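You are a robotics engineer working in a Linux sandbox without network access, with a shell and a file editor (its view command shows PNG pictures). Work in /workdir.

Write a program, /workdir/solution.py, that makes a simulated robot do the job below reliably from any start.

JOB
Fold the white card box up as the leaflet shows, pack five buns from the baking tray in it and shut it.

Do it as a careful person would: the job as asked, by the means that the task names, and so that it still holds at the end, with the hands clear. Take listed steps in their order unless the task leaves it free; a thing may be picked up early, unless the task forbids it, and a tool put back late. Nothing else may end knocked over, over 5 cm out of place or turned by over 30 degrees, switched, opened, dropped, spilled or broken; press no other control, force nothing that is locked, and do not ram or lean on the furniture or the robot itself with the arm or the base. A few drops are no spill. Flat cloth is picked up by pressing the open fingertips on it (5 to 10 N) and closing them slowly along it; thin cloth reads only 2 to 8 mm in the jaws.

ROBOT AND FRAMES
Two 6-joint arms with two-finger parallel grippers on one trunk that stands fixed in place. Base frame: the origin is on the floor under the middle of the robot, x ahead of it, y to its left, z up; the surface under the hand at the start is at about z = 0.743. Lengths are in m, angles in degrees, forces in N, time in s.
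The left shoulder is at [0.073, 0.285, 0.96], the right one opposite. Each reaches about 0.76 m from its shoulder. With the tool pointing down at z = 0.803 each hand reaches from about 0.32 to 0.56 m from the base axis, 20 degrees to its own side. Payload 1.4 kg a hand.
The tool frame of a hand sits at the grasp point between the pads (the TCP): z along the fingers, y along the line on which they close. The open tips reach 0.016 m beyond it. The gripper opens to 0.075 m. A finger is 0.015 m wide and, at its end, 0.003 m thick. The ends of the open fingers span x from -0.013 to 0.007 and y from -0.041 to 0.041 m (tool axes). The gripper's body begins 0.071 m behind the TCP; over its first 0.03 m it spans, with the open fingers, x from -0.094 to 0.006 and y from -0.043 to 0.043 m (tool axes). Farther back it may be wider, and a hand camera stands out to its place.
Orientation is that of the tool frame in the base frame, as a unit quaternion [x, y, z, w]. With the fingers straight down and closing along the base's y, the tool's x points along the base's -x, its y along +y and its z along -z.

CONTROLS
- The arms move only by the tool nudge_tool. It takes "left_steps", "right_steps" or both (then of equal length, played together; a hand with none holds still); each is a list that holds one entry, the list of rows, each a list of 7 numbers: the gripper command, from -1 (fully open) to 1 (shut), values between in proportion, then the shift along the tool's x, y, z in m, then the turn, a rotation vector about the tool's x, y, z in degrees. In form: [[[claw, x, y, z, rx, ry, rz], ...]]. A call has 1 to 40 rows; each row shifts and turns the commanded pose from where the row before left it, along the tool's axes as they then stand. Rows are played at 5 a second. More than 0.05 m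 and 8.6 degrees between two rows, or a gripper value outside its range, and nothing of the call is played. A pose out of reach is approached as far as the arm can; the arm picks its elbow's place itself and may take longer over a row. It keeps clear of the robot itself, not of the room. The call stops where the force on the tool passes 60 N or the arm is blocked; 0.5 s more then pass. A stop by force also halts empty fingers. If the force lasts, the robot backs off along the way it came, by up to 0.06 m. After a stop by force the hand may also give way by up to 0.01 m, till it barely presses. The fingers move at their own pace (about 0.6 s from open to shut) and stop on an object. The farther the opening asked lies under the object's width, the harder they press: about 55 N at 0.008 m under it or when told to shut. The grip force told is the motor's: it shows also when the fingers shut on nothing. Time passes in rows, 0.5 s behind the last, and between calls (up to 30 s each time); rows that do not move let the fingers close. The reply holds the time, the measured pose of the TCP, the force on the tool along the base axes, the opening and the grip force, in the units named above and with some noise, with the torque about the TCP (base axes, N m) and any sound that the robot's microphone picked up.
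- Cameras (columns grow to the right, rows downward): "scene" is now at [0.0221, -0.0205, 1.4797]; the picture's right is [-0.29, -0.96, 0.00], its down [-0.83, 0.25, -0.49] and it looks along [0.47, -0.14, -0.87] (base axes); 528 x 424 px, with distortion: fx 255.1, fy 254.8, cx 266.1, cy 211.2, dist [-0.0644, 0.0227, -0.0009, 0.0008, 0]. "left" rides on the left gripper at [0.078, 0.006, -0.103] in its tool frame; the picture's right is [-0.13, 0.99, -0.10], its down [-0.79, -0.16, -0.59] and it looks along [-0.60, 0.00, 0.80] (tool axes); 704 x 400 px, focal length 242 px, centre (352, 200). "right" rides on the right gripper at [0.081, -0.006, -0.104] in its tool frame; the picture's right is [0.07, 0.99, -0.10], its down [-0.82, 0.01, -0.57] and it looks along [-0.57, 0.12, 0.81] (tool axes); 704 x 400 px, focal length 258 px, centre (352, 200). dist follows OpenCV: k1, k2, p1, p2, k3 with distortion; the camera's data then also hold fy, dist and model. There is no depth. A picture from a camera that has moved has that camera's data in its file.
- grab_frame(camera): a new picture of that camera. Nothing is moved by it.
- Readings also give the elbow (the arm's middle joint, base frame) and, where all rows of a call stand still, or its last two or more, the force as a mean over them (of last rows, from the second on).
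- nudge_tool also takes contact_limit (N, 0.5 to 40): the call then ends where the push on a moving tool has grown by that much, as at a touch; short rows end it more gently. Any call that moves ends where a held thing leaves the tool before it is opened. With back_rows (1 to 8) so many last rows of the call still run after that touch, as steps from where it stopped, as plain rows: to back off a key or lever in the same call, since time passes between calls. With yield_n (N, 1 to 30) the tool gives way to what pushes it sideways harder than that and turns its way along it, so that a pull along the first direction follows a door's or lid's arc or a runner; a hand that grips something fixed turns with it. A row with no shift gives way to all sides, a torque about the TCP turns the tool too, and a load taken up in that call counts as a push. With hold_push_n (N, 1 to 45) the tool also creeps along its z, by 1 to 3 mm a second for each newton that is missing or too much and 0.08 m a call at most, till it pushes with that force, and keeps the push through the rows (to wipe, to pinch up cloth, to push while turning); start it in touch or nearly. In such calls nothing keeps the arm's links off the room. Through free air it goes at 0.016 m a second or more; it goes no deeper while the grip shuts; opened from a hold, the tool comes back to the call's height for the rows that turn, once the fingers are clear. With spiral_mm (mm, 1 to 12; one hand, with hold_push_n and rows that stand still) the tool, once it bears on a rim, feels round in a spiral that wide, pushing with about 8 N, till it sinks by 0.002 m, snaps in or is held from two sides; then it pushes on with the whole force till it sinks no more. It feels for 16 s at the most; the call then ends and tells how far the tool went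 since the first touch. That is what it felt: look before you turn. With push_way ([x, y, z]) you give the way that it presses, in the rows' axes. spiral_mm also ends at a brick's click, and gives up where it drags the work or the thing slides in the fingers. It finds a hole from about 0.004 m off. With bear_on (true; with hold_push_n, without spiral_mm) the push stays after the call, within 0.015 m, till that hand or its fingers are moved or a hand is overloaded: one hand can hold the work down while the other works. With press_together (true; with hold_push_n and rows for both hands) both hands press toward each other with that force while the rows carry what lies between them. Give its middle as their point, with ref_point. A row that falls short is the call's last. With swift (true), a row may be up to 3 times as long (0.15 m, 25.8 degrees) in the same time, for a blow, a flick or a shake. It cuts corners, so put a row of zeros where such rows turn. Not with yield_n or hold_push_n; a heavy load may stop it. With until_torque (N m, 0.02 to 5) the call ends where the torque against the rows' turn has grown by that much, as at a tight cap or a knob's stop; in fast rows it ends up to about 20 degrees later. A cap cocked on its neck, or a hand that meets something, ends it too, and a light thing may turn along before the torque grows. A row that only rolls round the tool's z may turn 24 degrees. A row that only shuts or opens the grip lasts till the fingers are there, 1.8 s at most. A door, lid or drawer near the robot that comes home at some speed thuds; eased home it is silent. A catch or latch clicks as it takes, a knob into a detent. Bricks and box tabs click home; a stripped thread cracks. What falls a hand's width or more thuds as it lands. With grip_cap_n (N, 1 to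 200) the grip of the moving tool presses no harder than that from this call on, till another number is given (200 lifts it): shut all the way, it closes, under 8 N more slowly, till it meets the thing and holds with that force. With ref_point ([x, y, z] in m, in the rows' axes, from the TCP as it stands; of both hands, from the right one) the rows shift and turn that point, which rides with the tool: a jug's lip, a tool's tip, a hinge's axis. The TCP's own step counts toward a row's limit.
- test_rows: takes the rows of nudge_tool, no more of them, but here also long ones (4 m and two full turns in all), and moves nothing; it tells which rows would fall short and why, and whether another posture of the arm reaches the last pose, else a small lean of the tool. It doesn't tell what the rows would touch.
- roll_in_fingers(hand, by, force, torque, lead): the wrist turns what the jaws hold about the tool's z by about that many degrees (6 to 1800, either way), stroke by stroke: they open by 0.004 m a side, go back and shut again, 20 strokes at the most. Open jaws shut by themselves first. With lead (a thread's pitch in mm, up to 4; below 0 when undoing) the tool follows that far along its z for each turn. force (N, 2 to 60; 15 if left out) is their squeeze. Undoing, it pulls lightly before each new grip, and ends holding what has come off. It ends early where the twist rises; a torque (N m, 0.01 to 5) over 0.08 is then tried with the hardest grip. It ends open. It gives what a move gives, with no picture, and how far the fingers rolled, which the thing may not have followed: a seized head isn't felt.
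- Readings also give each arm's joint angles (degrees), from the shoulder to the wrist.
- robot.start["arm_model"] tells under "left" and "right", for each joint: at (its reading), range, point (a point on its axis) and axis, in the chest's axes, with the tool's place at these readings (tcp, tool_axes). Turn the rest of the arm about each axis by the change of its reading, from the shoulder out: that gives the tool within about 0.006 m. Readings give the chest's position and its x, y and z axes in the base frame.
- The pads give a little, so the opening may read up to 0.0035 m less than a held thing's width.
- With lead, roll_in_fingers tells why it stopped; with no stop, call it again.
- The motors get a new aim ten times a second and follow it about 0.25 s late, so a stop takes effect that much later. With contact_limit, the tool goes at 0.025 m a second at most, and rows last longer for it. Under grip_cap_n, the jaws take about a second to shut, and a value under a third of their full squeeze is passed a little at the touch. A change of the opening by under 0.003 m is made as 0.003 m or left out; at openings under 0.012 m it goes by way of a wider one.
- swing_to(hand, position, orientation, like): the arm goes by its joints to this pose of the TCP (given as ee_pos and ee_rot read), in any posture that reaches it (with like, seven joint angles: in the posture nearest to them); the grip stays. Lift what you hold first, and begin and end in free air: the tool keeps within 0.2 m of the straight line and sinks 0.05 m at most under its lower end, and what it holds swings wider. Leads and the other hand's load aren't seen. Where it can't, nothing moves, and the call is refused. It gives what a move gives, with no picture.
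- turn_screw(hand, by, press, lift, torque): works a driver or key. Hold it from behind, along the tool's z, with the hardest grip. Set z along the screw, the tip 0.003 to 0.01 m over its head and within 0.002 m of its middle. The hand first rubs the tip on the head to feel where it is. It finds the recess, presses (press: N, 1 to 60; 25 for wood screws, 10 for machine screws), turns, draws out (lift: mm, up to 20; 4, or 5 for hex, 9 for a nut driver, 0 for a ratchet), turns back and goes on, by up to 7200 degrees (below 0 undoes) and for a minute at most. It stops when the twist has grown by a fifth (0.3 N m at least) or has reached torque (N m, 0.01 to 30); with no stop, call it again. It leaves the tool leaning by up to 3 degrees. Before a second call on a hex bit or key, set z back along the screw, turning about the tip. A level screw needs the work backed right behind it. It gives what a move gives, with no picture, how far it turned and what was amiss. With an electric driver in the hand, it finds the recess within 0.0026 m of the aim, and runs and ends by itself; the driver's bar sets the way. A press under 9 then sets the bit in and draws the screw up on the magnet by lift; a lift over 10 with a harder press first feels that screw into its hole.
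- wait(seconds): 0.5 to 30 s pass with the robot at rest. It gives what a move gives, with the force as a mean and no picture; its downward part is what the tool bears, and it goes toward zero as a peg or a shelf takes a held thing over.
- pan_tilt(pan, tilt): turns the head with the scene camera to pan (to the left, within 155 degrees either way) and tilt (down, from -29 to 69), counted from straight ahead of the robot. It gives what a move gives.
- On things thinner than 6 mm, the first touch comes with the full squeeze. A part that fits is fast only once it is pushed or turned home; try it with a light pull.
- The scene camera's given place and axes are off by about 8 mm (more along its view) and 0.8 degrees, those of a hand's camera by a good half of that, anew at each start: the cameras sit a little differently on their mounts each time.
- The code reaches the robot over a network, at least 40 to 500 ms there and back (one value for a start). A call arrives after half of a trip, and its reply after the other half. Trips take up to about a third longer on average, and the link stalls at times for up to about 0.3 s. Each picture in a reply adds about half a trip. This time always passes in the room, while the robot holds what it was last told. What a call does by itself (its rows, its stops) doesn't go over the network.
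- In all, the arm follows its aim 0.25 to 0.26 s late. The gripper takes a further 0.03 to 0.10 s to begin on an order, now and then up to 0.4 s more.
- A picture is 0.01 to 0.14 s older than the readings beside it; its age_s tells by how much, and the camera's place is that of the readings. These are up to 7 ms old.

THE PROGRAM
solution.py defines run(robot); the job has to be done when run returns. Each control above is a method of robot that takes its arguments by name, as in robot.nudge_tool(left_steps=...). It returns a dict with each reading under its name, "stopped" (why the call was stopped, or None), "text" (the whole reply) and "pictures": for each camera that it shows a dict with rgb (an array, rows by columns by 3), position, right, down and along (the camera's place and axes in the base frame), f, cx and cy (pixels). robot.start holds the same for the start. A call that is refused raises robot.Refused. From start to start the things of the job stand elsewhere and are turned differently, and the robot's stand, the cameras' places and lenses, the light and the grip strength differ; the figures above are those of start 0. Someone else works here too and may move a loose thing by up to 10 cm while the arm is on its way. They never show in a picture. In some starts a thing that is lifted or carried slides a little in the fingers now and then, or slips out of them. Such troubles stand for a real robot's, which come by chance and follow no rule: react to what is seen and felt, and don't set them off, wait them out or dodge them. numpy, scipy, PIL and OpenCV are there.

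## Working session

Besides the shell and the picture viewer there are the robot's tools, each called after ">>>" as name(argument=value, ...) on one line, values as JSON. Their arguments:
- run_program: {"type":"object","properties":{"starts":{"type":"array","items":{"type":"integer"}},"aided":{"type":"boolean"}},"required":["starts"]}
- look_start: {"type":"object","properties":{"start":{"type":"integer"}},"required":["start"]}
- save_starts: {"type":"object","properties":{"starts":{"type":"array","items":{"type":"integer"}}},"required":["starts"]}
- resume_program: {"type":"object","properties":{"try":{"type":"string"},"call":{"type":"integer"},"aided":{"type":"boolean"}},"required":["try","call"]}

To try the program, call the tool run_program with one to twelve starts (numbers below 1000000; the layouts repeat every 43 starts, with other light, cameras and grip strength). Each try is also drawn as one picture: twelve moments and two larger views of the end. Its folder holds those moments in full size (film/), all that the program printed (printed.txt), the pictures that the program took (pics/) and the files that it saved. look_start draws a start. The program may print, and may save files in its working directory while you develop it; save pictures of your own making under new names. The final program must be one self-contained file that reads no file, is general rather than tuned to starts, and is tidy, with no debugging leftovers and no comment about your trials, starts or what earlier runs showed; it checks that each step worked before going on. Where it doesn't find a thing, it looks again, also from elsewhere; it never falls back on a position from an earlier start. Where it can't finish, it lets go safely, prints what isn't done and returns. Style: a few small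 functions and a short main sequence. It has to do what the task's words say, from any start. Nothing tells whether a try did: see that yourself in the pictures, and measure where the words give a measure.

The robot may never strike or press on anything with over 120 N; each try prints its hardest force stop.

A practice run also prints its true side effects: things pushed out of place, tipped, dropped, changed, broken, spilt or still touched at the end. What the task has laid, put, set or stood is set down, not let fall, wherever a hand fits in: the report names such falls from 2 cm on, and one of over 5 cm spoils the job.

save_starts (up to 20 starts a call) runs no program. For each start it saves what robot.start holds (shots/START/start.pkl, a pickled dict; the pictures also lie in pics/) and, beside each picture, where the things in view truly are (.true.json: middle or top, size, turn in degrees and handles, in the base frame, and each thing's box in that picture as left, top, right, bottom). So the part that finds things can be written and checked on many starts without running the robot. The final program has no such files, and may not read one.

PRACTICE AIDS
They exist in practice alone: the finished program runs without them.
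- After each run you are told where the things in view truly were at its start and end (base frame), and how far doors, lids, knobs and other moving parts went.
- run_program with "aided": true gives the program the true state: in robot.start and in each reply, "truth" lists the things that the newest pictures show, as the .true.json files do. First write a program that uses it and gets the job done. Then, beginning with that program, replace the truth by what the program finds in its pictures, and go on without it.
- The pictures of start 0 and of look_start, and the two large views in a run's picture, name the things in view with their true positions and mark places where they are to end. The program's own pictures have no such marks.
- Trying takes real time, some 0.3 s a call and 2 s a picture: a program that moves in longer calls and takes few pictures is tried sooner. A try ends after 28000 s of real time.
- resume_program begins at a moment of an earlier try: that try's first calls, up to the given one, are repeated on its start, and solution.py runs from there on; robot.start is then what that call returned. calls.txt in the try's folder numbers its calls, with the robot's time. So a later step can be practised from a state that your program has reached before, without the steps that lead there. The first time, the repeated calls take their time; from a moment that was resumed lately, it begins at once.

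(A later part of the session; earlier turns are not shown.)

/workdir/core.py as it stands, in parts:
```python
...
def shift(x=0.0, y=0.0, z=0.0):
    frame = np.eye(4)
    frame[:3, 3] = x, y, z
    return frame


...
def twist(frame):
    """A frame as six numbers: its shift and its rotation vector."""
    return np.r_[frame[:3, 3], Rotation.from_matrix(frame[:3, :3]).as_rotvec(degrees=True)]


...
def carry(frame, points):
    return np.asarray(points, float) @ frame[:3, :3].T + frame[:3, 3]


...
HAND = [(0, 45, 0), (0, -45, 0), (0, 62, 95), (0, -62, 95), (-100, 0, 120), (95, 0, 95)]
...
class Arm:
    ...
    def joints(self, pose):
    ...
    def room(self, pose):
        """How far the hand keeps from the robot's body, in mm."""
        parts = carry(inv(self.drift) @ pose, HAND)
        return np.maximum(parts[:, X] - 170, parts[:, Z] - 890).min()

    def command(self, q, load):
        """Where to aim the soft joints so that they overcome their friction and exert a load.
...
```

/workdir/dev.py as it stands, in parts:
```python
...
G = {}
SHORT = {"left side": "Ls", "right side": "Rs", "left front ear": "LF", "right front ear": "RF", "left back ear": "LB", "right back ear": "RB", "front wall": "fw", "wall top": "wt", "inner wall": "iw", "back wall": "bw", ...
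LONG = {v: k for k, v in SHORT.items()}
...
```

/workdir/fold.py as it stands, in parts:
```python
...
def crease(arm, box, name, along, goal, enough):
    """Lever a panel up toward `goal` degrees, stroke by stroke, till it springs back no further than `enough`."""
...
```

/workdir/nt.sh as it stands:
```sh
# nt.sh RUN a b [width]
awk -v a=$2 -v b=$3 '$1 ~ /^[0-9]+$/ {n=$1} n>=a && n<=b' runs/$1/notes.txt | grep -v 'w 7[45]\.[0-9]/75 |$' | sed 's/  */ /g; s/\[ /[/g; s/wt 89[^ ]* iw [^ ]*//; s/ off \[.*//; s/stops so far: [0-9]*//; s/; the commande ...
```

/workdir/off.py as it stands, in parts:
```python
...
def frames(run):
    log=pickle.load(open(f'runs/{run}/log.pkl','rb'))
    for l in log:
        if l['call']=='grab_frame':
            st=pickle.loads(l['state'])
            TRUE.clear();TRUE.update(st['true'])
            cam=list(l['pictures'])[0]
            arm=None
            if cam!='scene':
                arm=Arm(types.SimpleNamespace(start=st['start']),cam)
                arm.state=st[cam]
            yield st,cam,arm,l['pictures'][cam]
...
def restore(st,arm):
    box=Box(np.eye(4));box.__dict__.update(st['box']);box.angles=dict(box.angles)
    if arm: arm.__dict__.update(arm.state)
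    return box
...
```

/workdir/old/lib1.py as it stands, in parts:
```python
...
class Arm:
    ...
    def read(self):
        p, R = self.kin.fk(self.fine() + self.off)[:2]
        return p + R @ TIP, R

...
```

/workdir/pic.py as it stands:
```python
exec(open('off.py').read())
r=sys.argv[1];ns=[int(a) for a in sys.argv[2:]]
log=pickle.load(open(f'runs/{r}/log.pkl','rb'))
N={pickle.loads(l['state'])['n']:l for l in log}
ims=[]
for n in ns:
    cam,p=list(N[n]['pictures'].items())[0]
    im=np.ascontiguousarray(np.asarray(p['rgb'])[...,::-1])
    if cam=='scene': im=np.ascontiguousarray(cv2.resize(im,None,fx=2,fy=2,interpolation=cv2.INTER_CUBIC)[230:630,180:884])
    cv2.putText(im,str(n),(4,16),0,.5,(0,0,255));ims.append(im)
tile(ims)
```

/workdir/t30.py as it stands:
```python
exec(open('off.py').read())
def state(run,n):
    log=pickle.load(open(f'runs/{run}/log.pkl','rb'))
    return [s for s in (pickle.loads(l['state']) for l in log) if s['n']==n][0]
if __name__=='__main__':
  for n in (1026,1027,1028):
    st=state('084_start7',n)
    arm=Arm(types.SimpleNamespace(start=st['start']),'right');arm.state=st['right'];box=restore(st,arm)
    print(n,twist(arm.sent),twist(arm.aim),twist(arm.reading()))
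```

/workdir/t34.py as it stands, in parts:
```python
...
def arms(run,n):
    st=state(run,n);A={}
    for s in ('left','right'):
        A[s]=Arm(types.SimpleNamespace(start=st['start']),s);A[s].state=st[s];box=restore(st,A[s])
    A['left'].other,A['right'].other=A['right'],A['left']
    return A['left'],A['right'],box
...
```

>>> resume_program(try="088_start35", call=637, aided=true)

```text
start 35: the program ran to its end; ended at 923 s after 17 calls; force stops 0; side effects: bun box is still touched; bun box front is still touched; bun box inner is still touched; bun box roll is still touched; picture: runs/090_start35/film.png
truly, at the start (base frame, m): white card box middle [0.476, 0.144, 0.743], turned -10.0 degrees; bun middle [0.498, -0.304, 0.758], turned -15.0 degrees; white card box inside top [0.477, 0.146, 0.744], turned -10.0 degrees; bun middle [0.654, -0.202, 0.758], turned 157.0 degrees; bun middle [0.536, -0.195, 0.758], turned -74.0 degrees; bun middle [0.464, -0.238, 0.758], turned -139.0 degrees; bun middle [0.606, -0.141, 0.758], turned 14.0 degrees; white card box left front ear middle [0.34, 0.044, 0.743], turned to -0.0 degrees (shut 90.0, open 0.0); white card box left side middle [0.362, 0.165, 0.743], turned to 0.0 degrees (shut 90.0, open 0.0); baking tray middle [0.551, -0.214, 0.747], turned -57.0 degrees; white card box front wall middle [0.455, 0.025, 0.743], turned to -0.0 degrees (shut 90.0, open 0.0); white card box wall top middle [0.45, -0.003, 0.743], turned to -0.0 degrees (shut 90.0, open 0.0); white card box inner wall middle [0.445, -0.03, 0.743], turned to 0.0 degrees (shut 90.0, open 0.0); white card box left back ear middle [0.384, 0.283, 0.743], turned to 0.0 degrees (shut 90.0, open 0.0); white card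 box back wall middle [0.498, 0.263, 0.743], turned to -0.0 degrees (shut 90.0, open 0.0); white card box right front ear middle [0.569, 0.003, 0.743], turned to -0.0 degrees (shut 90.0, open 0.0)
truly, at the end (base frame, m): white card box middle [0.396, 0.202, 0.743], turned -21.0 degrees; white card box inside top [0.397, 0.203, 0.744], turned -21.0 degrees; bun middle [0.654, -0.202, 0.758], turned 157.0 degrees; bun middle [0.536, -0.195, 0.758], turned -74.0 degrees; bun middle [0.606, -0.141, 0.758], turned 14.0 degrees; white card box right front ear middle [0.422, 0.092, 0.768], turned to 89.7 degrees (shut 90.0, open 0.0); white card box inner wall middle [0.365, 0.117, 0.769], turned to 99.3 degrees (shut 90.0, open 0.0); white card box front wall middle [0.362, 0.111, 0.767], turned to 90.1 degrees (shut 90.0, open 0.0); white card box wall top middle [0.364, 0.115, 0.792], turned to 81.1 degrees (shut 90.0, open 0.0); white card box right side middle [0.483, 0.169, 0.767], turned to 88.9 degrees (shut 90.0, open 0.0); white card box right back ear middle [0.49, 0.267, 0.768], turned to 86.7 degrees (shut 90.0, open 0.0); white card box back wall middle [0.439, 0.315, 0.743], turned to -0.0 degrees (shut 90.0, open 0.0); white card box left back ear middle [0.37, 0.313, 0.768], turned to 87.6 degrees (shut 90.0, open 0.0); white card box left side middle [0.31, 0.234, 0.767], turned to 88.9 degrees (shut 90.0, open 0.0); white card box left front ear middle [0.305, 0.137, 0.768], turned to 89.7 degrees (shut 90.0, open 0.0); white card box lid middle [0.481, 0.423, 0.743], turned to 0.0 degrees (shut 90.0, open 0.0)
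truly, parts that move: white card box left front ear turns from 90 (shut) to 0 (open) degrees: -0 at the start, -0 to 89.7 on the way, 89.7 at the end; white card box left side turns from 90 (shut) to 0 (open) degrees: 0 at the start, 0 to 88.9 on the way, 88.9 at the end; white card box front wall turns from 90 (shut) to 0 (open) degrees: -0 at the start, -0 to 90.2 on the way, 90.1 at the end; white card box wall top turns from 90 (shut) to 0 (open) degrees: -0 at the start, -0 to 81.1 on the way, 81.1 at the end; white card box inner wall turns from 90 (shut) to 0 (open) degrees: 0 at the start, 0 to 110.2 on the way, 99.3 at the end; white card box left back ear turns from 90 (shut) to 0 (open) degrees: 0 at the start, 0 to 87.6 on the way, 87.6 at the end; white card box back wall turns from 90 (shut) to 0 (open) degrees: -0 at the start, -0.2 to -0 on the way, -0 at the end; white card box right front ear turns from 90 (shut) to 0 (open) degrees: -0 at the start, -0 to 89.7 on the way, 89.7 at the end
0 14 30 w8.7 F20 g28 [90.2, 69.9, 110.2] u6.2 z2.58 S88.4,88.3 
0 14 10 w9.0 F22 g13 [90.0, 70.3, 109.8] u6.2 z2.56 S88.4,88.4 
0 14 3 w9.3 F20 g7 [90.0, 70.5, 109.5] u6.3 z2.54 S88.4,88.4 
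0 20 3 w9.3 F25 g7 [90.0, 73.0, 107.2] u6.2 z2.26 S88.5,88.5 
0 26 3 w9.6 F31 g6 [90.1, 78.4, 101.9] u6.3 z1.64 S88.7,88.7 
0 32 3 w9.6 F36 g7 [90.1, 80.7, 99.7] u6.3 z1.37 S88.8,88.8 CLICK
```

```bash
cd /workdir && cat > bites.py <<'E'
exec(open('off.py').read())
import glob,re
for d in sorted(sum([glob.glob('runs/'+p+'*') for p in sys.argv[1:]],[])):
    log=pickle.load(open(d+'/log.pkl','rb'))
    G_=[i for i,l in enumerate(log) if l['call']=='grab_frame']
    out=[]
    for i,j in zip(G_,G_[1:]):
        if j-i<20 or 'left' not in log[i]['pictures']: continue
        st=pickle.loads(log[i]['state']);box=restore(st,None);aim=st['left']['aim']
        p=carry(inv(box.pose),aim[:3,3])
        if not 15<p[2]<30: continue
        name=min(['left side','right side','front wall','inner wall','lid flap','left lid wing','right lid wing'],key=lambda n:norm(carry(inv(box.crease(n)),aim[:3,3])[:2]-({'left side':30,'right side':-30,'left lid wing':100,'right lid wing':-100}.get(n,0),{'inner wall':10}.get(n,20))))
        h=inv(box.crease(name))@aim
        dip=-np.degrees(np.arctan(h[2,1]/h[1,1]))
        if abs(dip)<.2: continue
        k=G_[G_.index(j)+1] if j!=G_[-1] else j
        a=pickle.loads(log[k]['state'])['true'][name]['now']
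        out.append(f"{SHORT[name]}{dip:.1f}:{a:.0f}")
    print(d[5:],*out)
E
python3 bites.py 084 088
```

```text
084_start0 Ls3.6:13 Rs4.1:4 iw4.0:12 fw3.5:7 fw1.4:21 fl3.8:1 fl2.2:27 Rw3.8:1 Rw2.0:26 Lw3.2:3 Lw1.9:29 Lw-0.3:84
084_start12 Ls3.7:22 Rs3.6:18 iw4.0:12 fw3.5:0 fw1.5:0 fw4.8:14 fl4.3:27 Rw3.6:10 Lw3.7:29
084_start2 Rs3.6:21 Ls3.8:22 iw3.5:12 fw3.2:14 fl4.2:28 Rw3.7:14 Lw3.4:0 Lw2.0:28
084_start28 Ls3.2:0 Ls2.0:21 Rs2.9:19 iw4.2:14 iw2.1:28 fw3.7:14 fl4.3:27 Rw3.0:13 Lw3.5:30
084_start33 Ls3.1:22 Rs2.9:19 iw4.0:-0 iw1.9:12 fw3.5:12 fl4.1:0 fl2.1:27 Rw3.6:25 Lw3.1:28
084_start37 Ls3.1:0 Ls2.0:22 Rs3.8:19 iw4.1:16 fw3.5:0 fl4.3:27 Rw3.4:26 Lw3.5:28
084_start7 Ls3.5:0 Ls1.8:21 Rs3.3:18 iw4.4:13 iw2.6:25 fw3.6:13 fl3.5:26 Rw3.2:25 Lw3.2:28
088_start0 Ls3.7:18 Rs3.4:4 iw4.1:11 iw2.2:23 fw3.3:16 fl4.0:1 fl1.8:27 Rw3.5:0 Rw1.9:0 Rw5.0:1 Rw3.0:2 Rw2.0:25 Lw3.6:2 Lw1.7:29
088_start10 Ls3.8:0 Ls2.1:21 Rs4.2:21 iw3.4:9 iw2.1:18 fw3.4:10 fl3.5:27 Rw4.7:0 Rw2.2:27 Lw3.7:28
088_start14 Rs3.6:21
088_start18 Ls3.3:22 Rs3.5:8 Rs1.4:24 iw4.4:14 fw3.7:14 fl4.5:27 Rw3.2:7 Rw1.6:29 Lw3.1:29
088_start2 Rs3.8:0 Rs2.1:13 Ls4.0:0 Ls2.1:0 Ls4.3:0 Ls3.1:0 Ls1.8:0 Ls4.7:20 iw3.2:12 iw2.6:24 fw3.6:15
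088_start20 Rs3.2:0 Rs1.6:21 Rs0.4:33 Ls3.9:23 iw3.6:13 fw3.3:14
088_start27 Ls3.5:23 Rs3.5:0 Rs1.5:21
088_start28 Ls3.7:21 Rs2.8:18 iw4.1:14 iw2.3:28 fw3.6:-0 fw4.2:0 fw2.5:0 fl4.5:26 Rw2.8:11 Lw4.0:30
088_start35 Ls3.4:23 Rs3.8:20 iw3.7:14 fw3.3:11 fl4.0:1 fl2.4:28 Rw3.5:0 Rw1.6:1 Rw4.8:0 Rw3.3:0 Rw1.8:28 Lw3.1:27
088_start37 Ls3.6:0 Ls1.8:21 Rs3.9:20 iw3.7:14 fw3.8:15
088_start8 Ls3.7:10 Rs3.5:5 Rs2.0:23 iw3.4:11 iw2.3:25 fw3.5:17
088_start9 Ls3.7:23 Rs3.2:20 iw4.3:13 iw2.4:27 fw3.6:13 fl4.1:28 Rw3.6:25 Lw3.0:1 Lw2.1:28
```

```bash
cd /workdir && ./nt.sh 088_start28 300 530 | sed 's/, the hardest.*//' | awk '/look|approach|##|!!|TEST|stop/ {print p; print; p=""; next} {p=$0}' | grep . | cut -c1-200
```

```text
 look 0.80 pose err [-0.3 1.3 -1.8 1.4] RF 80/82
## 4 fold_the_ears call 305 box 435 226 746 -9 Ls78 Rs80 LF83 RF82 LB88 RB87
 approach 0.67 pose err [-4.5 -1.3 -1.8 1.3] RF 80/82
328 538s l [-17 -171 17] err [-2 1 -2 1 1 0] w 74.9/75 | iw14
 look 0.72 pose err [-3.9 0.7 -0.8 1.6] iw 6/14
 approach 0.66 pose err [-5.4 -0.3 -0.8 1.9] iw 6/14
357 577s l [-16 -172 17] err [-1 0 -2 0 0 0] w 74.9/75 | iw28
 look 0.62 pose err [-8.7 -4. -0.8 2.2]
 approach 0.80 pose err [-6.3 -3.7 -0.8 1.7]
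378 604s l [-18 -171 16] err [-3 -1 -4 1 1 0] w 74.9/75 | iw44
 look 0.80 pose err [-3.8 -0.9 -0.8 1.6] iw 42/44
 approach 0.72 pose err [-5.2 -1.4 -0.8 1.6] iw 42/44
401 633s l [-16 -165 20] err [-1 0 1 0 0 0] w 74.9/75 | wt3 iw78
 look 0.76 pose err [-1.9 -1.1 -0.8 1.6] wt 0/3
 approach 0.69 pose err [-4.6 -1.2 -0.8 1.7] wt 0/3
430 670s l [18 -132 107] err [33 -2 88 3 -7 -1] w 74.9/75 | 441 329 745 -10 iw70
!! FAILED the box is not to be seen ['crease_the_front:1059', 'crease:750', 'look:579']
452 698s l [-95 -234 286] err [6 -12 73 3 -8 -1] w 74.9/75 F[-3 4 -4] g0 |
 look 0.79 pose err [-1.7 0.5 -0.8 1.1] fw -4/-0 iw 79/70
469 728s l [-107 69 94] err [2 0 -1 0 0 0] w 74.9/75 | Rs79
 look 0.87 pose err [0.9 3.4 -0.8 1.4] fw -4/0 iw 79/70
472 734s l [-15 -128 27] err [0 1 4 0 0 0] w 74.9/75 | iw65
 approach 0.60 pose err [-4.7 -0.4 -0.8 1.4] fw -4/-0 iw 79/65
491 754s l [-19 -99 -3] err [-4 10 -14 4 1 0] w 32.6/33 F[1 -6 37] g0 |
 look 0.62 pose err [-3.4 -0.2 -0.8 1.6] fw -3/0 iw 79/62
501 769s l [-14 -129 27] err [1 0 3 0 0 0] w 74.9/75 | iw57
 approach 0.56 pose err [-5.1 -1.4 -0.8 1.1] fw -3/-0 iw 79/57
520 789s l [-29 -100 -4] err [-14 4 -12 2 3 0] w 27.2/30 F[-1 -8 36] g0 |
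 look 0.65 pose err [-2.4 0. -0.8 1.6] fw 93/0 iw 79/25
## 5 crease_the_front call 528 box 429 214 745 -5 Ls78 Rs79 LF82 RF82 LB87 RB87 iw25
## 6 lock_the_front call 528 box 429 214 745 -5 Ls78 Rs79 LF82 RF82 LB87 RB87 iw25
```

```bash
cd /workdir && ./nt.sh 088_start28 405 445 | sed 's/, the hardest.*//' | cut -c1-200; grep -n '^4[012][0-9]' runs/088_start28/calls.txt | cut -c1-160 | sed -n '8,32p'; python3 pic.py 088_start28 410 433 436 473 526 528
```

```text
 look 0.76 pose err [-1.9 -1.1 -0.8 1.6] wt 0/3
 approach 0.69 pose err [-4.6 -1.2 -0.8 1.7] wt 0/3
412 648s l [-22 -132 -10] err [-7 -3 -8 -2 2 1] w 74.9/75 F[0 0 38] g1 |
414 651s l [-19 -116 0] err [-4 9 2 1 1 1] w 55.0/55 | 436 235 745 -9 iw79
416 653s l [-29 -86 2] err [-14 33 2 7 3 0] w 43.5/43 | 435 270 745 -10 LF82 LB87 iw80
418 654s l [-40 -65 1] err [-25 49 0 11 4 0] w 39.4/40 | 433 293 745 -12 iw79
420 656s l [-47 -50 2] err [-32 62 0 15 5 -1] w 35.5/35 | 433 309 745 -13
422 658s l [-48 -40 4] err [-33 70 0 18 6 -2] w 31.4/32 | 434 322 745 -13
424 660s l [-51 -26 3] err [-36 81 -2 23 6 -2] w 31.4/30 F[5 -3 -3] g0 | 435 336 745 -13
426 662s l [-51 -16 0] err [-36 90 -7 27 5 -3] w 31.4/30 | 436 346 745 -13 iw80
428 664s l [-47 -15 1] err [-32 91 -7 28 4 -3] w 31.4/30 | 438 348 745 -12 Ls77 iw85
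430 670s l [18 -132 107] err [33 -2 88 3 -7 -1] w 74.9/75 | 441 329 745 -10 iw70
!! FAILED the box is not to be seen ['crease_the_front:1059', 'crease:750', 'look:579']
407:407 639.6 s grab_frame
408:408 641.5 s test_rows
409:409 643.6 s nudge_tool
410:410 644.0 s grab_frame
411:411 644.9 s test_rows
412:412 648.0 s nudge_tool
413:413 649.0 s test_rows
414:414 650.7 s nudge_tool
415:415 651.2 s test_rows
416:416 652.7 s nudge_tool
417:417 653.1 s test_rows
418:418 654.5 s nudge_tool
419:419 655.0 s test_rows
420:420 656.4 s nudge_tool
421:421 656.8 s test_rows
422:422 658.3 s nudge_tool
423:423 658.8 s test_rows
424:424 660.2 s nudge_tool
425:425 660.6 s test_rows
426:426 662.1 s nudge_tool
427:427 662.4 s test_rows
428:428 663.9 s nudge_tool
429:429 664.3 s test_rowsTraceback (most recent call last):
  File "/workdir/pic.py", line 7, in <module>
    cam,p=list(N[n]['pictures'].items())[0]
          ~~~~~~~~~~~~~~~~~~~~~~~~~~~~~~^^^
IndexError: list index out of range
```

```bash
cd /workdir && ./nt.sh 088_start8 330 490 | sed 's/, the hardest.*//' | cut -c1-170 | head -70
```

```text
 look 0.79 pose err [-0.3 -1.5 7.4 -0.4]
337 474s r [-64 -189 -6] err [-6 -6 -7 -1 1 0] w 0.0/0 F[2 2 16] g25 | 411 224 743 -5
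 look 0.85 pose err [-0.3 -1. 7.4 -0.5]
342 484s l [91 134 33] err [-7 0 1 0 1 0] w 2.1/0 | 412 224 744 -6 tilt 1 Rs87 fw-2
344 493s l [67 54 38] err [11 -39 -40 5 2 60] w 2.1/25 | 412 224 743 -6 Rs83 RB152
346 501s l [55 92 80] err [-1 -1 2 0 0 0] w 25.2/25 F[-9 -1 0] g0 | Rs79 RB87
 look 0.82 pose err [-2.1 -1.6 7.4 -0.6]
354 515s l [88 -135 30] err [-10 -2 -2 0 2 0] w 2.1/0 | 413 224 743 -6 Rs88
356 524s l [61 -124 35] err [-17 5 -40 -1 4 -15] w 2.1/25 | Rs83 RF43
358 528s l [79 -129 78] err [1 -1 3 0 0 0] w 25.2/25 | Rs79 RF23
360 530s l [68 -57 98] err [-2 2 3 0 0 0] w 75.0/75 | the right forearm leant on something, up to 7 N
 look 0.74 pose err [-1. -2.9 7.4 -0.5]
366 544s l [73 -130 35] err [-10 0 0 0 2 0] w 2.1/0 | Rs86 RF22
368 553s l [74 -132 39] err [-3 -3 -37 -3 -1 -13] w 2.3/25 | 432 221 746 -12 tilt 2 RF35 fw-9 wt2 iw4 bw2
370 556s l [73 -132 75] err [-4 -3 0 0 0 0] w 25.2/25 F[-6 5 -1] g0 | 429 223 743 -10 Rs79 RF23
372 559s l [75 -130 90] err [-2 -1 -5 0 0 0] w 75.0/75 | the right forearm leant on something, up to 6 N
375 563s l [-62 -9 95] err [-2 0 0 0 0 0] w 75.0/75 | 429 224 743 -10 the right forearm leant on something, up to 7 N
 look 0.66 pose err [-1.3 -2. 7.4 -0.9]
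378 571s l [73 -131 33] err [-9 -1 -2 0 2 0] w 2.1/0 | 430 223 743 -10 Rs85
380 580s l [70 -127 35] err [-8 2 -40 -2 1 -11] w 2.1/25 | 434 221 745 -11 tilt 1 Rs86 RF35 fw-5 iw3
382 584s l [78 -130 75] err [-1 -1 0 0 0 0] w 25.2/25 F[-8 4 0] g0 | 434 222 743 -11 Rs79 RF23
 look 0.81 pose err [-3.2 -1.9 7.4 -1. ]
390 597s l [75 -129 30] err [-8 2 -6 0 2 0] w 2.1/0 | 434 221 743 -11 Rs86 fw-2
392 606s l [71 -127 32] err [-8 3 -43 -2 1 -11] w 2.1/25 | 437 220 745 -12 tilt 1 Rs85 RF36 fw-7 wt2 iw4
394 610s l [78 -130 74] err [-1 0 -1 0 0 0] w 25.2/25 | 437 220 743 -12 Rs79 RF23
 look 0.80 pose err [-3.1 -1.6 7.4 -1. ]
402 623s l [75 -129 35] err [-8 1 0 0 1 0] w 2.1/0 | Rs86
404 632s l [69 -125 36] err [-10 4 -39 -1 2 -14] w 2.1/25 | 438 219 744 -12 tilt 1 Rs85 RF39 fw-4 iw2
406 636s l [79 -131 75] err [0 -2 0 0 0 0] w 25.2/25 | 438 219 743 -12 Rs79 RF23 fw-2
408 638s l [64 -59 94] err [0 2 -1 0 0 0] w 74.8/75 | 439 219 743 -12
 look 0.79 pose err [-4. 0. 7.4 -0.9]
!! FAILED the right front ear would not fold ['fold_the_ears:1052', 'fold_ear:814']
414 645s r [-66 -173 5] err [-9 15 10 3 1 1] w 19.7/20 | 439 216 743 -11
418 649s r [-59 -187 43] err [-2 1 -1 0 0 0] w 19.9/20 | 440 213 743 -11
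 look 0.86 pose err [-2.8 -3. 7.4 -0.7] RF 26/23
435 682s l [-98 -3 32] err [-2 -3 0 -1 0 0] w 2.1/0 | 434 214 743 -11 Ls86
437 686s l [-125 -6 80] err [2 -2 3 0 0 0] w 74.8/75 | 410 233 743 -1 Ls83
 look 0.86 pose err [-0.4 0.1 7.4 -0.6] RF 26/23
442 696s r [58 -185 -6] err [-7 -2 -8 -1 1 0] w 0.0/0 F[-2 -3 19] g13 |
 look 0.87 pose err [-0. 0.2 7.4 -0.5] RF 26/23
447 705s r [-66 -189 -6] err [-8 -6 -7 -1 1 0] w 0.0/0 F[1 1 17] g12 | 407 228 743 -2
 look 0.87 pose err [-0.7 0. 7.4 -0.4] RF 26/23
452 714s l [70 -129 31] err [-10 0 -4 0 2 0] w 2.1/0 | Rs84 RF26
454 723s l [55 -115 35] err [-17 10 -41 -2 3 -21] w 2.1/25 F[7 -4 1] g50 | Rs82 RF58
456 727s l [74 -120 63] err [2 6 -13 2 0 0] w 25.2/25 | Rs79 RF32 the right forearm leant on something, up to 6 N
 look 0.73 pose err [0.5 -2.9 7.4 -0.6]
464 743s l [69 -127 35] err [-9 1 -1 0 2 1] w 2.3/0 | 406 228 743 -2 Rs83 RF30 fw-2
466 752s l [66 -123 38] err [-11 5 -38 -3 2 -14] w 2.3/25 | 411 228 745 -3 tilt 1 Rs84 RF42 fw-7 wt2 iw3
468 756s l [74 -127 74] err [-2 1 -1 0 0 0] w 25.2/25 | 407 230 743 -2 Rs79 RF29
 look 0.76 pose err [-3.1 -0.3 7.4 -0.9]
476 773s l [71 -128 33] err [-8 1 -3 0 2 0] w 2.1/0 | Rs85 the right forearm leant on something, up to 4 N
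478 782s l [63 -66 36] err [7 29 -42 -6 1 -54] w 2.1/25 | 408 230 743 -2 Rs83 RF142
480 787s l [53 -95 75] err [-3 0 -3 0 0 0] w 25.2/25 F[9 -4 0] g0 | Rs79 RF82
 look 0.79 pose err [-5.3 -0.6 7.4 -0.3]
## 4 fold_the_ears call 488 box 408 230 743 -2 Ls83 Rs79 LF83 RF82 LB87 RB87
 approach 0.77 pose err [-1.3 -7.2 7.4 -0.7]
```

```bash
cd /workdir && ./nt.sh 088_start27 312 360 | cut -c1-170; python3 - <<'E'
import pickle
log=pickle.load(open('/workdir/runs/088_start27/log.pkl','rb'))
print([(pickle.loads(l['state'])['n'],*l['pictures']) for l in log[330:400] if l['pictures']])
E
```

```text
314 375s r [64 -185 3] err [-1 -2 2 0 0 0] w 0.0/0 |
316 376s r [62 -190 -6] err [-3 -7 -8 -2 1 0] w 0.0/0 F[2 2 18] g3 |
 look 0.81 pose err [3.5 0.1 0.9 -0.9]
321 385s l [-96 -134 29] err [1 -1 -3 0 -1 0] w 2.1/0 | Ls84
323 393s l [-72 -66 33] err [-17 29 -44 -5 0 54] w 2.1/25 | 408 229 745 -4 Ls85 LF141 fw-4 iw2
325 398s l [-58 -94 74] err [-3 1 -3 0 0 0] w 25.2/25 | 408 229 744 -4 Ls81 LF82
 TEST left hand would fall short: row 7 (row 7: the arm would meet the other arm; short by 0.033 m and 0.0 degrees; no clear posture reaches the last pose from here; it d
 look 0.77 pose err [2.5 0.2 -0.1 -1. ]
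334 412s l [-98 133 29] err [-1 0 -3 0 0 1] w 2.1/0 | Ls84
336 420s l [-76 58 33] err [-21 -34 -44 5 0 -60] w 2.1/25 | 409 230 744 -4 tilt 1 LB152 fw-3 iw2
338 426s l [-57 94 78] err [-1 2 1 0 0 0] w 25.0/25 | Ls81 LB87
 look 0.82 pose err [1.6 -0.9 -0.1 -0.9]
346 438s r [-62 -191 -6] err [-4 -8 -7 -2 1 0] w 0.0/0 F[-1 2 18] g3 | 407 229 756 -4 tilt 11
!! FAILED the box is not to be seen ['fold_the_ears:1050', 'look:579']
360 455s r [-60 -179 4] err [2 12 10 3 0 0] w 19.7/20 | 409 229 743 -4
[(332, 'left'), (341, 'left'), (344, 'left'), (349, 'left'), (352, 'left'), (355, 'left'), (358, 'left'), (371, 'scene'), (376, 'left'), (381, 'left'), (386, 'left'), (389, 'left'), (392, 'left')]
```

```bash
cd /workdir && cat lay.py dry.py charts.py; python3 lay.py | cut -c1-200
```

```text
import json,glob,numpy as np,cv2
exec(open('core.py').read())
def layout(s):
    T={}
    for f in glob.glob(f'shots/{s}/pics/*.true.json'):
        for t in json.load(open(f))["things"]:
            T[(t['name'],tuple(t.get('centre',[0])))]=t
    return [t for k,t in T.items() if k[0]=='bun'],[t for k,t in T.items() if k[0]=='baking tray'],[t for k,t in T.items() if k[0]=='white card box']
if __name__=='__main__':
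  for s in range(43):
    bs,tr,bx=layout(s)
    B=np.array([b['centre'] for b in bs])*1000
    D=np.linalg.norm(B[:,None]-B[None],axis=2)+np.eye(len(B))*999
    r=np.linalg.norm(B[:,:2]-[60,-300],axis=1)
    f=lambda t:f"{t[0]['centre'][0]*1000:.0f},{t[0]['centre'][1]*1000:.0f},{t[0]['yaw']:.0f}" if t else '-'
    print(s,len(B),'b',f(bx),'t',f(tr),'g',round(D.min()),'r',round(r.min()),round(r.max()),*[round(1000*v) for v in bs[0]['size']],end=' | ' if s%2==0 else '\n')
exec(''.join(open(f+'.py').read() for f in 'core see fold buns job'.split()))
import pickle,sys,types
from lay import layout
class Fake:
    class Refused(Exception): pass
    def __init__(s,S): s.start=S;s.r=dict(S,stopped=None,text='click');s.t=0;s.n=0
    def test_rows(s,**k): return {'text':''}
    def pan_tilt(s,**k): pass
    def wait(s,**k): return s.r
    def nudge_tool(s,grip_cap_n=0,**k):
        s.r=dict(s.r);s.n+=1
        for key,v in k.items():
            side=key[:-6];T=shift(*s.r[side+'_ee_pos']);T[:3,:3]=Rotation.from_quat(s.r[side+'_ee_rot']).as_matrix()
            for row in v[0]: T=T@untwist(row[1:])
            s.t+=len(v[0])/5+.7
            s.r[side+'_ee_pos'],s.r[side+'_ee_rot']=T[:3,3],Rotation.from_matrix(T[:3,:3]).as_quat()
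            s.r[side+'_gripper_width']=max((1-row[0])/2*.075,.05 if grip_cap_n<5 else .002)
        return s.r
import lay
exec(''.join(open(f+'.py').read() for f in 'core see fold buns job'.split()))
for st in map(int,sys.argv[1:]):
    robot=Fake(pickle.load(open(f'shots/{st}/start.pkl','rb')))
    bs,_,b=layout(st);b=b[0];first=[shift(*np.multiply(1000,b['centre']))@turn(Z,b['yaw'])]
    BUNS=[np.multiply(1000,u['centre']) for u in bs]
    def find_blank(view,box):
        box.pose=first.pop() if first else shift(410,230,box.level(0))@turn(Z,b['yaw']);return 1
    Table.view=lambda s:None;Table.chart=lambda *a:None;Table.station=lambda s,box,x,y,h,*a,**k:shift(x,y,box.level(0))@turn(Z,h)
    Arm.view=types.SimpleNamespace(play=np.zeros(6),share=1);glance=lambda arm:arm.view
    true_up_bracket=match=locate=lambda *a,**k:1
    def look(arm,box,loose=()):
        arm.travel(arm.over(arm.aim,box.level(95)),0).to().go()
        for n in loose: box.angles[n]+=8*(box.angles[n]>70)
    find_buns=lambda view,box:list(BUNS)
    free_side=stays_down=lambda *a:1;Table.angle=lambda *a:30
    if st==int(sys.argv[1]): real=move_bun
    def move_bun(arm,box,bun,seat,*a):
        real(arm,box,bun,seat,*a);bun[:]=carry(box.pose,[*seat,15])
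    run(robot);print(st,round(robot.t),robot.n,end='; ')
exec(open('off.py').read())
ims=[]
for run in sys.argv[1:]:
    F=[f for f in frames(run) if f[1]=='scene']
    T=Table(types.SimpleNamespace(pan_tilt=lambda **k:0));box=Box(np.eye(4))
    v=View(F[0][3]);find_blank(v,box);T.chart(v,box)
    im,pl=from_above(v,box.level(0));im=np.ascontiguousarray(im[...,::-1])
    im[T.within>19]=im[T.within>19]//2+np.uint8([127,0,0]);im[T.beyond>0]//=2
    im=np.ascontiguousarray(im[25:215,30:370][::-1,::-1]);cv2.putText(im,run,(2,14),0,.5,(0,255,255),2);ims.append(im)
tile(ims,3 if len(ims)<10 else 4)
0 5 b 449,38,-4 t 371,-322,125 g 76 r 204 419 48 50 25 | 1 5 b 439,219,-8 t 429,-183,-9 g 69 r 315 469 48 50 25
2 5 b 338,261,18 t 378,-99,137 g 71 r 264 458 51 53 24 | 3 5 b 416,176,-8 t 468,-168,68 g 75 r 335 513 52 54 25
4 5 b 434,125,23 t 446,-297,-153 g 64 r 332 462 46 48 26 | 5 5 b 449,182,-11 t 482,-221,39 g 76 r 359 497 52 55 26
6 5 b 484,91,15 t 413,-283,-157 g 75 r 289 420 51 54 25 | 7 5 b 414,245,-1 t 461,-153,-12 g 76 r 354 513 52 55 26
8 5 b 441,195,11 t 467,-178,107 g 71 r 338 520 50 53 27 | 9 5 b 345,60,8 t 320,-260,81 g 83 r 176 360 51 54 27
10 5 b 420,288,-35 t 405,-91,0 g 78 r 321 488 53 56 25 | 11 5 b 469,291,7 t - g 63 r 363 552 48 51 27
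12 5 b 513,114,1 t 459,-329,-104 g 71 r 293 513 53 56 27 | 13 5 b 370,163,-11 t 420,-190,107 g 76 r 284 476 54 56 28
14 5 b 291,188,-2 t 335,-219,157 g 66 r 189 389 49 52 26 | 15 5 b 338,195,2 t 383,-169,-68 g 67 r 265 447 48 51 24
16 5 b 357,246,-9 t 386,-93,-86 g 68 r 287 493 48 50 25 | 17 5 b 428,292,-8 t - g 76 r 334 471 49 51 25
18 5 b 494,40,-24 t - g 69 r 453 538 53 56 25 | 19 5 b 448,194,-9 t 441,-152,-60 g 70 r 311 507 47 50 26
20 5 b 273,279,8 t 427,-92,-9 g 67 r 343 524 49 51 25 | 21 5 b 466,193,-29 t 430,-175,-124 g 71 r 311 494 51 54 26
22 5 b 502,280,21 t 458,-120,-115 g 64 r 353 508 47 50 28 | 23 5 b 410,100,1 t 438,-225,-89 g 78 r 288 469 46 48 27
24 5 b 464,272,21 t 443,-153,93 g 70 r 307 515 48 50 27 | 25 5 b 469,213,12 t - g 71 r 363 531 48 50 27
26 5 b 402,148,-10 t - g 72 r 367 535 49 52 26 | 27 5 b 477,-10,2 t 525,-350,4 g 78 r 409 530 47 50 28
28 5 b 538,150,36 t - g 68 r 441 641 53 56 24 | 29 5 b 449,125,10 t 438,-223,-174 g 71 r 334 425 48 51 25
30 5 b 473,163,-16 t - g 73 r 371 527 53 55 25 | 31 5 b 452,213,9 t 460,-134,74 g 66 r 349 521 52 54 25
32 5 b 443,144,1 t 399,-237,105 g 65 r 275 425 46 49 28 | 33 5 b 280,274,4 t 394,-105,-90 g 65 r 300 472 49 52 25
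34 5 b 360,313,30 t 439,-156,110 g 64 r 337 493 49 52 26 | 35 5 b 476,144,-10 t 551,-214,-57 g 74 r 409 602 48 50 25
36 5 b 425,320,9 t - g 76 r 362 566 50 53 27 | 37 5 b 503,263,18 t 598,-149,42 g 73 r 507 641 48 50 25
38 5 b 452,233,16 t 382,-166,165 g 82 r 278 432 52 55 27 | 39 5 b 382,194,2 t - g 74 r 286 463 53 56 28
40 5 b 422,95,20 t 533,-212,94 g 79 r 378 556 53 56 27 | 41 5 b 299,170,0 t 375,-180,91 g 78 r 243 435 47 50 26
42 5 b 447,217,-6 t 458,-102,-94 g 65 r 368 531 51 53 28 | 
```

```bash
cd /workdir && python3 charts.py $(ls runs | grep ^088)
```

```text
(no output)
```

View /workdir/v/a.png

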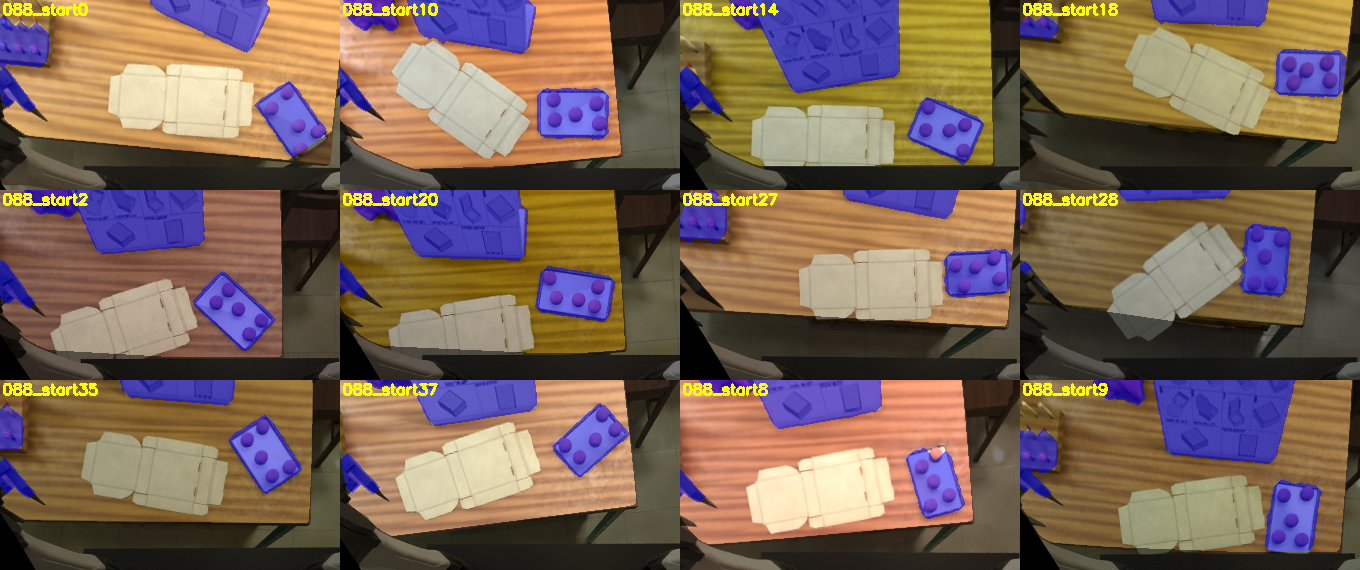

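```bash
cd /workdir && cat t34.py; cat > t40.py <<'E'
exec(open('t34.py').read())
L,R,box=arms('088_start14',138)
print(twist(box.pose), twist(L.aim), L.joints(L.aim), L.room(L.aim), twist(L.drift))
p=shift(z=-25)@L.aim
c=L.command(L.joints(p),np.outer([0,0,-44],[0,37.5*np.sign(p[0,1]),0,1]))
print(twist(c),L.room(c),L.joints(c));print(carry(inv(L.drift)@c,HAND))
L,R,box=arms('088_start9',1289)
print(twist(L.aim), twist(R.aim), R.joints(R.aim), R.room(R.aim), twist(R.drift))
for z in (23,40,66): print(carry(inv(R.drift)@shift(z=-z)@R.aim,HAND).round().tolist(),R.joints(shift(z=-z)@R.aim))
print(R.limits)
E
python3 t40.py; grep -h "robot's body" runs/*/notes.txt | wc -l
```

```text
exec(open('t30.py').read().split("if __name__")[0])
def arms(run,n):
    st=state(run,n);A={}
    for s in ('left','right'):
        A[s]=Arm(types.SimpleNamespace(start=st['start']),s);A[s].state=st[s];box=restore(st,A[s])
    A['left'].other,A['right'].other=A['right'],A['left']
    return A['left'],A['right'],box
if __name__=='__main__':
    L,R,box=arms('084_start28',1342)
    print(twist(R.foot),twist(box.pose),R.limits.T)
    for b in (336,-161),(345,-256):
        bun=carry(box.pose,[*b,15])
        hold=hand_on(R,box,bun,68,[],range(-180,180,10),20,65)
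        print(bun,norm(bun[:2]-R.foot[:2,3]),twist(hold),R.joints(hold),R.ease([hold]),R.ease([shift(z=60)@hold]),R.joints(R.over(hold,box.level(110))))
    L,R,box=arms('084_start2',893)
    print(twist(box.pose),box.angles['lid flap'])
[  39.3 -278.   955.5    0.     0.    -2.7] [397.2 140.3 744.2   0.    0.  -15.4] [[-148.  -88.    2.  -88.    2. -118.]
 [ 173.  118.  175.   88.  178.  118.]]
[ 678.2 -104.3  759.2] 662.111904585536 [ 678.2 -104.3  746.2    7.7  -43.5   19. ] [-17.1  73.6  46.1  16.5  93.9   4. ] 5.433662117553407 3.597877849133109 [-17.   60.7  48.9  22.5  94.1   3.9]
[ 661.6 -198.3  759.2] 627.3964104812488 [ 661.6 -198.3  746.2    3.1  -35.9    9.7] [-9.6 70.2 48.5 25.3 91.8  2.5] 6.652488176871227 4.014259581522602 [-9.6 58.2 49.1 32.7 92.   2.4]
[387.4 189.4 738.4   0.    0.   -8.2] 50.39449565675622
[367.  232.6 739.2   0.    0.    2.6] [254.1 241.3 760.2   1.1  -7.   93.1] [  9.1   0.4 157.   19.9  95.8 102.1] 9.119805589705152 [ 7.2 -3.9 -1.3  0.   0.   0. ]
[216.8 266.3 715.7  11.8  -7.3  95.5] -16.287019387620745 [  8.9  13.5 161.   10.8 101.2 105.2]
[[164.9 265.4 718.8]
 [254.3 275.  715.3]
 [153.7 244.1 812.3]
 [276.9 257.3 807.5]
 [226.4 148.3 813.3]
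 [206.2 343.2 829.9]]
[249.2 499.5 958.1  -0.1   0.3  40.1] [ 250.  -292.   816.   -10.5  -18.1  -59.4] [ -4.4 -12.  148.9  34.1  72.  -63. ] 20.012657044968932 [-8.  11.6 -4.8  0.   0.  -0. ]
[[297.0, -281.0, 798.0], [219.0, -326.0, 798.0], [295.0, -244.0, 887.0], [188.0, -306.0, 887.0], [191.0, -187.0, 876.0], [286.0, -353.0, 920.0]] [ -4.4  -7.6 152.   26.6  72.  -63. ]
[[297.0, -281.0, 781.0], [219.0, -326.0, 781.0], [295.0, -244.0, 870.0], [188.0, -306.0, 870.0], [191.0, -187.0, 859.0], [286.0, -353.0, 903.0]] [ -4.4  -3.7 154.   20.8  72.  -63. ]
[[297.0, -281.0, 755.0], [219.0, -326.0, 755.0], [295.0, -244.0, 844.0], [188.0, -306.0, 844.0], [191.0, -187.0, 833.0], [286.0, -353.0, 877.0]] [ -4.4   3.4 156.4  11.3  72.  -63. ]
[[-148.  173.]
 [ -88.  118.]
 [   2.  175.]
 [ -88.   88.]
 [   2.  178.]
 [-118.  118.]]
40
```

View /workdir/runs/088_start18/film.png

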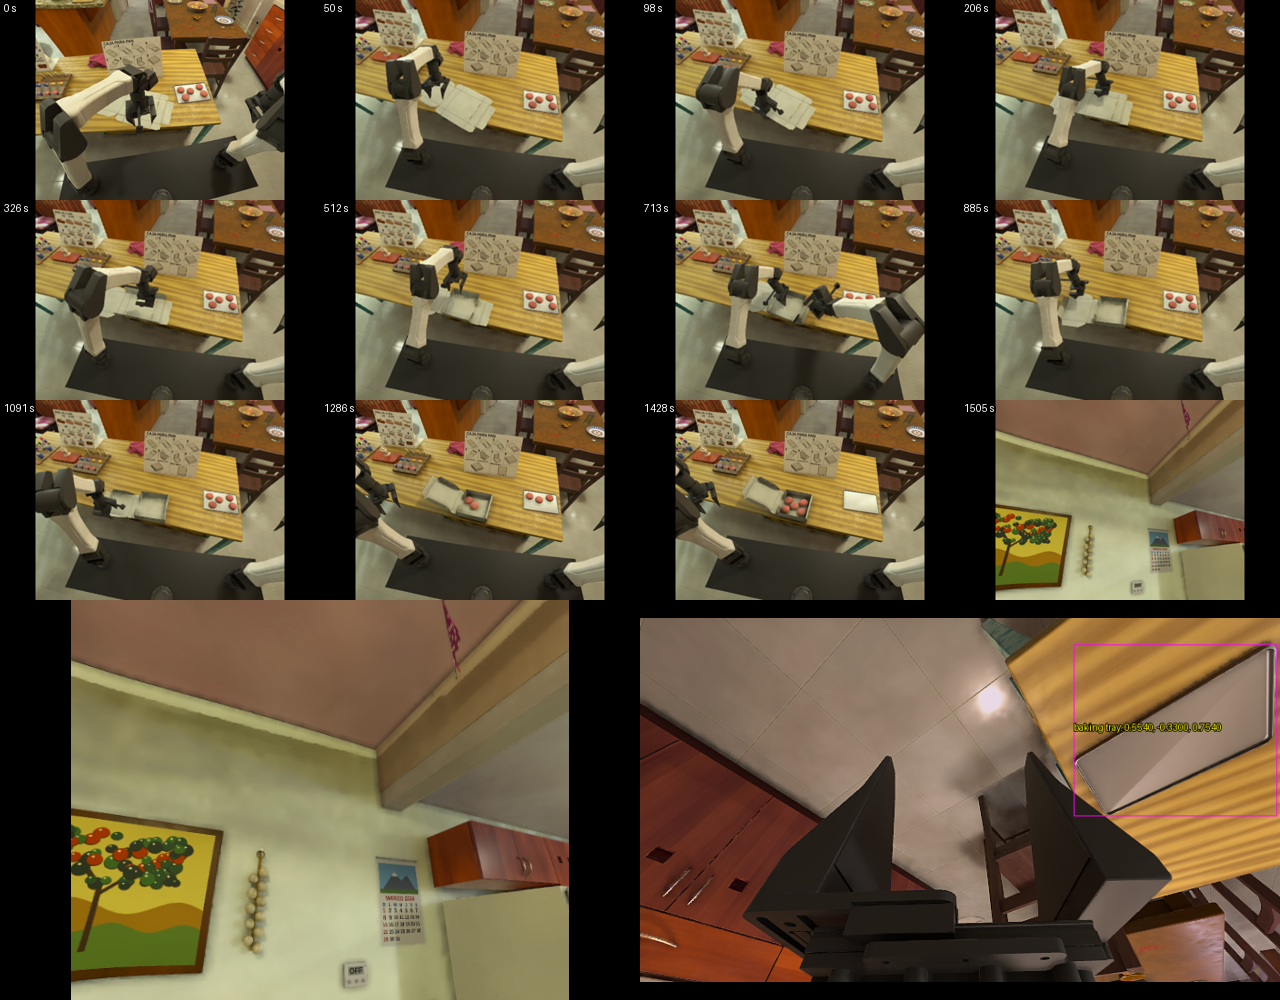

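```bash
cd /workdir && grep -H "leant\|struck\|bump\|knock" runs/08[4-8]*/notes.txt | sed 's/  */ /g; s/\[ /[/g; s/notes.txt//; s/runs.//; s/stops so far.*N the/the/' | cut -c1-210 | head -20; cat runs/08[4-8]*/notes.txt | grep -o '|.*' | sed 's/^|//; s/ [A-Za-z]\{0,3\}-\?[0-9.]\+//g' | sort | uniq -c | sort -rn | cut -c1-220 | head -20
```

```text
084_start0/:372 553s l [66 -63 33] err [9 32 -46 -5 1 -53] w 2.3/25 | Rs84 RF141 the right forearm leant on something, up to 6 N
084_start37/:367 551s l [73 -67 35] err [16 28 -43 -5 -1 -54] w 2.2/25 F[7 -3 0] g35 | 400 229 732 -5 Rs85 RF141 the right forearm leant on something, up to 7 N
088_start18/:358 493s l [73 -70 36] err [15 25 -43 -5 -1 -54] w 2.2/25 | 436 212 752 -9 Rs86 RF139 fw-2 the right forearm leant on something, up to 9 N
088_start37/:357 542s l [71 -68 35] err [15 27 -44 -6 -1 -54] w 2.4/25 F[-7 1 0] g35 | 397 231 733 -5 tilt 1 Rs85 RF141 fw-3 iw2 the right forearm leant on something, up to 7 N stops so far: 1, the hardest at 6
088_start8/:360 530s l [68 -57 98] err [-2 2 3 0 0 0] w 75.0/75 | the right forearm leant on something, up to 7 N
088_start8/:372 559s l [75 -130 90] err [-2 -1 -5 0 0 0] w 75.0/75 | the right forearm leant on something, up to 6 N
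088_start8/:375 563s l [-62 -9 95] err [-2 0 0 0 0 0] w 75.0/75 | 429 224 743 -10 the right forearm leant on something, up to 7 N
088_start8/:456 727s l [74 -120 63] err [2 6 -13 2 0 0] w 25.2/25 | Rs79 RF32 the right forearm leant on something, up to 6 N
088_start8/:476 773s l [71 -128 33] err [-8 1 -3 0 2 0] w 2.1/0 | Rs85 the right forearm leant on something, up to 4 N
088_start9/:341 590s l [67 -68 33] err [12 27 -44 -6 0 -54] w 2.4/25 F[-10 4 -2] g39 | Rs84 RF141 the right forearm leant on something, up to 5 N
   8847 
   1197  stops so far:, the hardest at N
    361  stops so far:
     68  tilt
     27  stopped in row (right hand): the held thing left the tool; the commanded pose is now the measured one
     10  heard: click, click
      9  the right forearm leant on something, up to N
      9  stopped in row (left hand): the held thing left the tool; the commanded pose is now the measured one
      4  stops so far:, the hardest at N stopped in row (left hand): the force on the tool passed its limit at N (the readings are from after the stop); the commanded pose is now the measured one
      3  tilt stopped in row (right hand): the held thing left the tool; the commanded pose is now the measured one
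      2  stops so far:, the hardest at N stopped in row (right hand): the held thing left the tool; the commanded pose is now the measured one
      2  heard: click, click stops so far:, the hardest at N
      1  tilt the right forearm leant on something, up to N stops so far:, the hardest at N
      1  tilt stops so far:, the hardest at N stopped in row (right hand): the force on the tool passed its limit at N (the readings are from after the stop); the commanded pose is now the measured one
      1  tilt stops so far:, the hardest at N stopped in row (left hand): the force on the tool passed its limit at N (the readings are from after the stop); the commanded pose is now the measured one
      1  tilt stops so far: stopped in row (left hand): the arm was blocked (hand on something outside); the commanded pose is now the measured one
      1  stops so far: stopped in row (left hand): the arm was blocked (hand on something outside); the commanded pose is now the measured one
      1  heard: thud, thud
```

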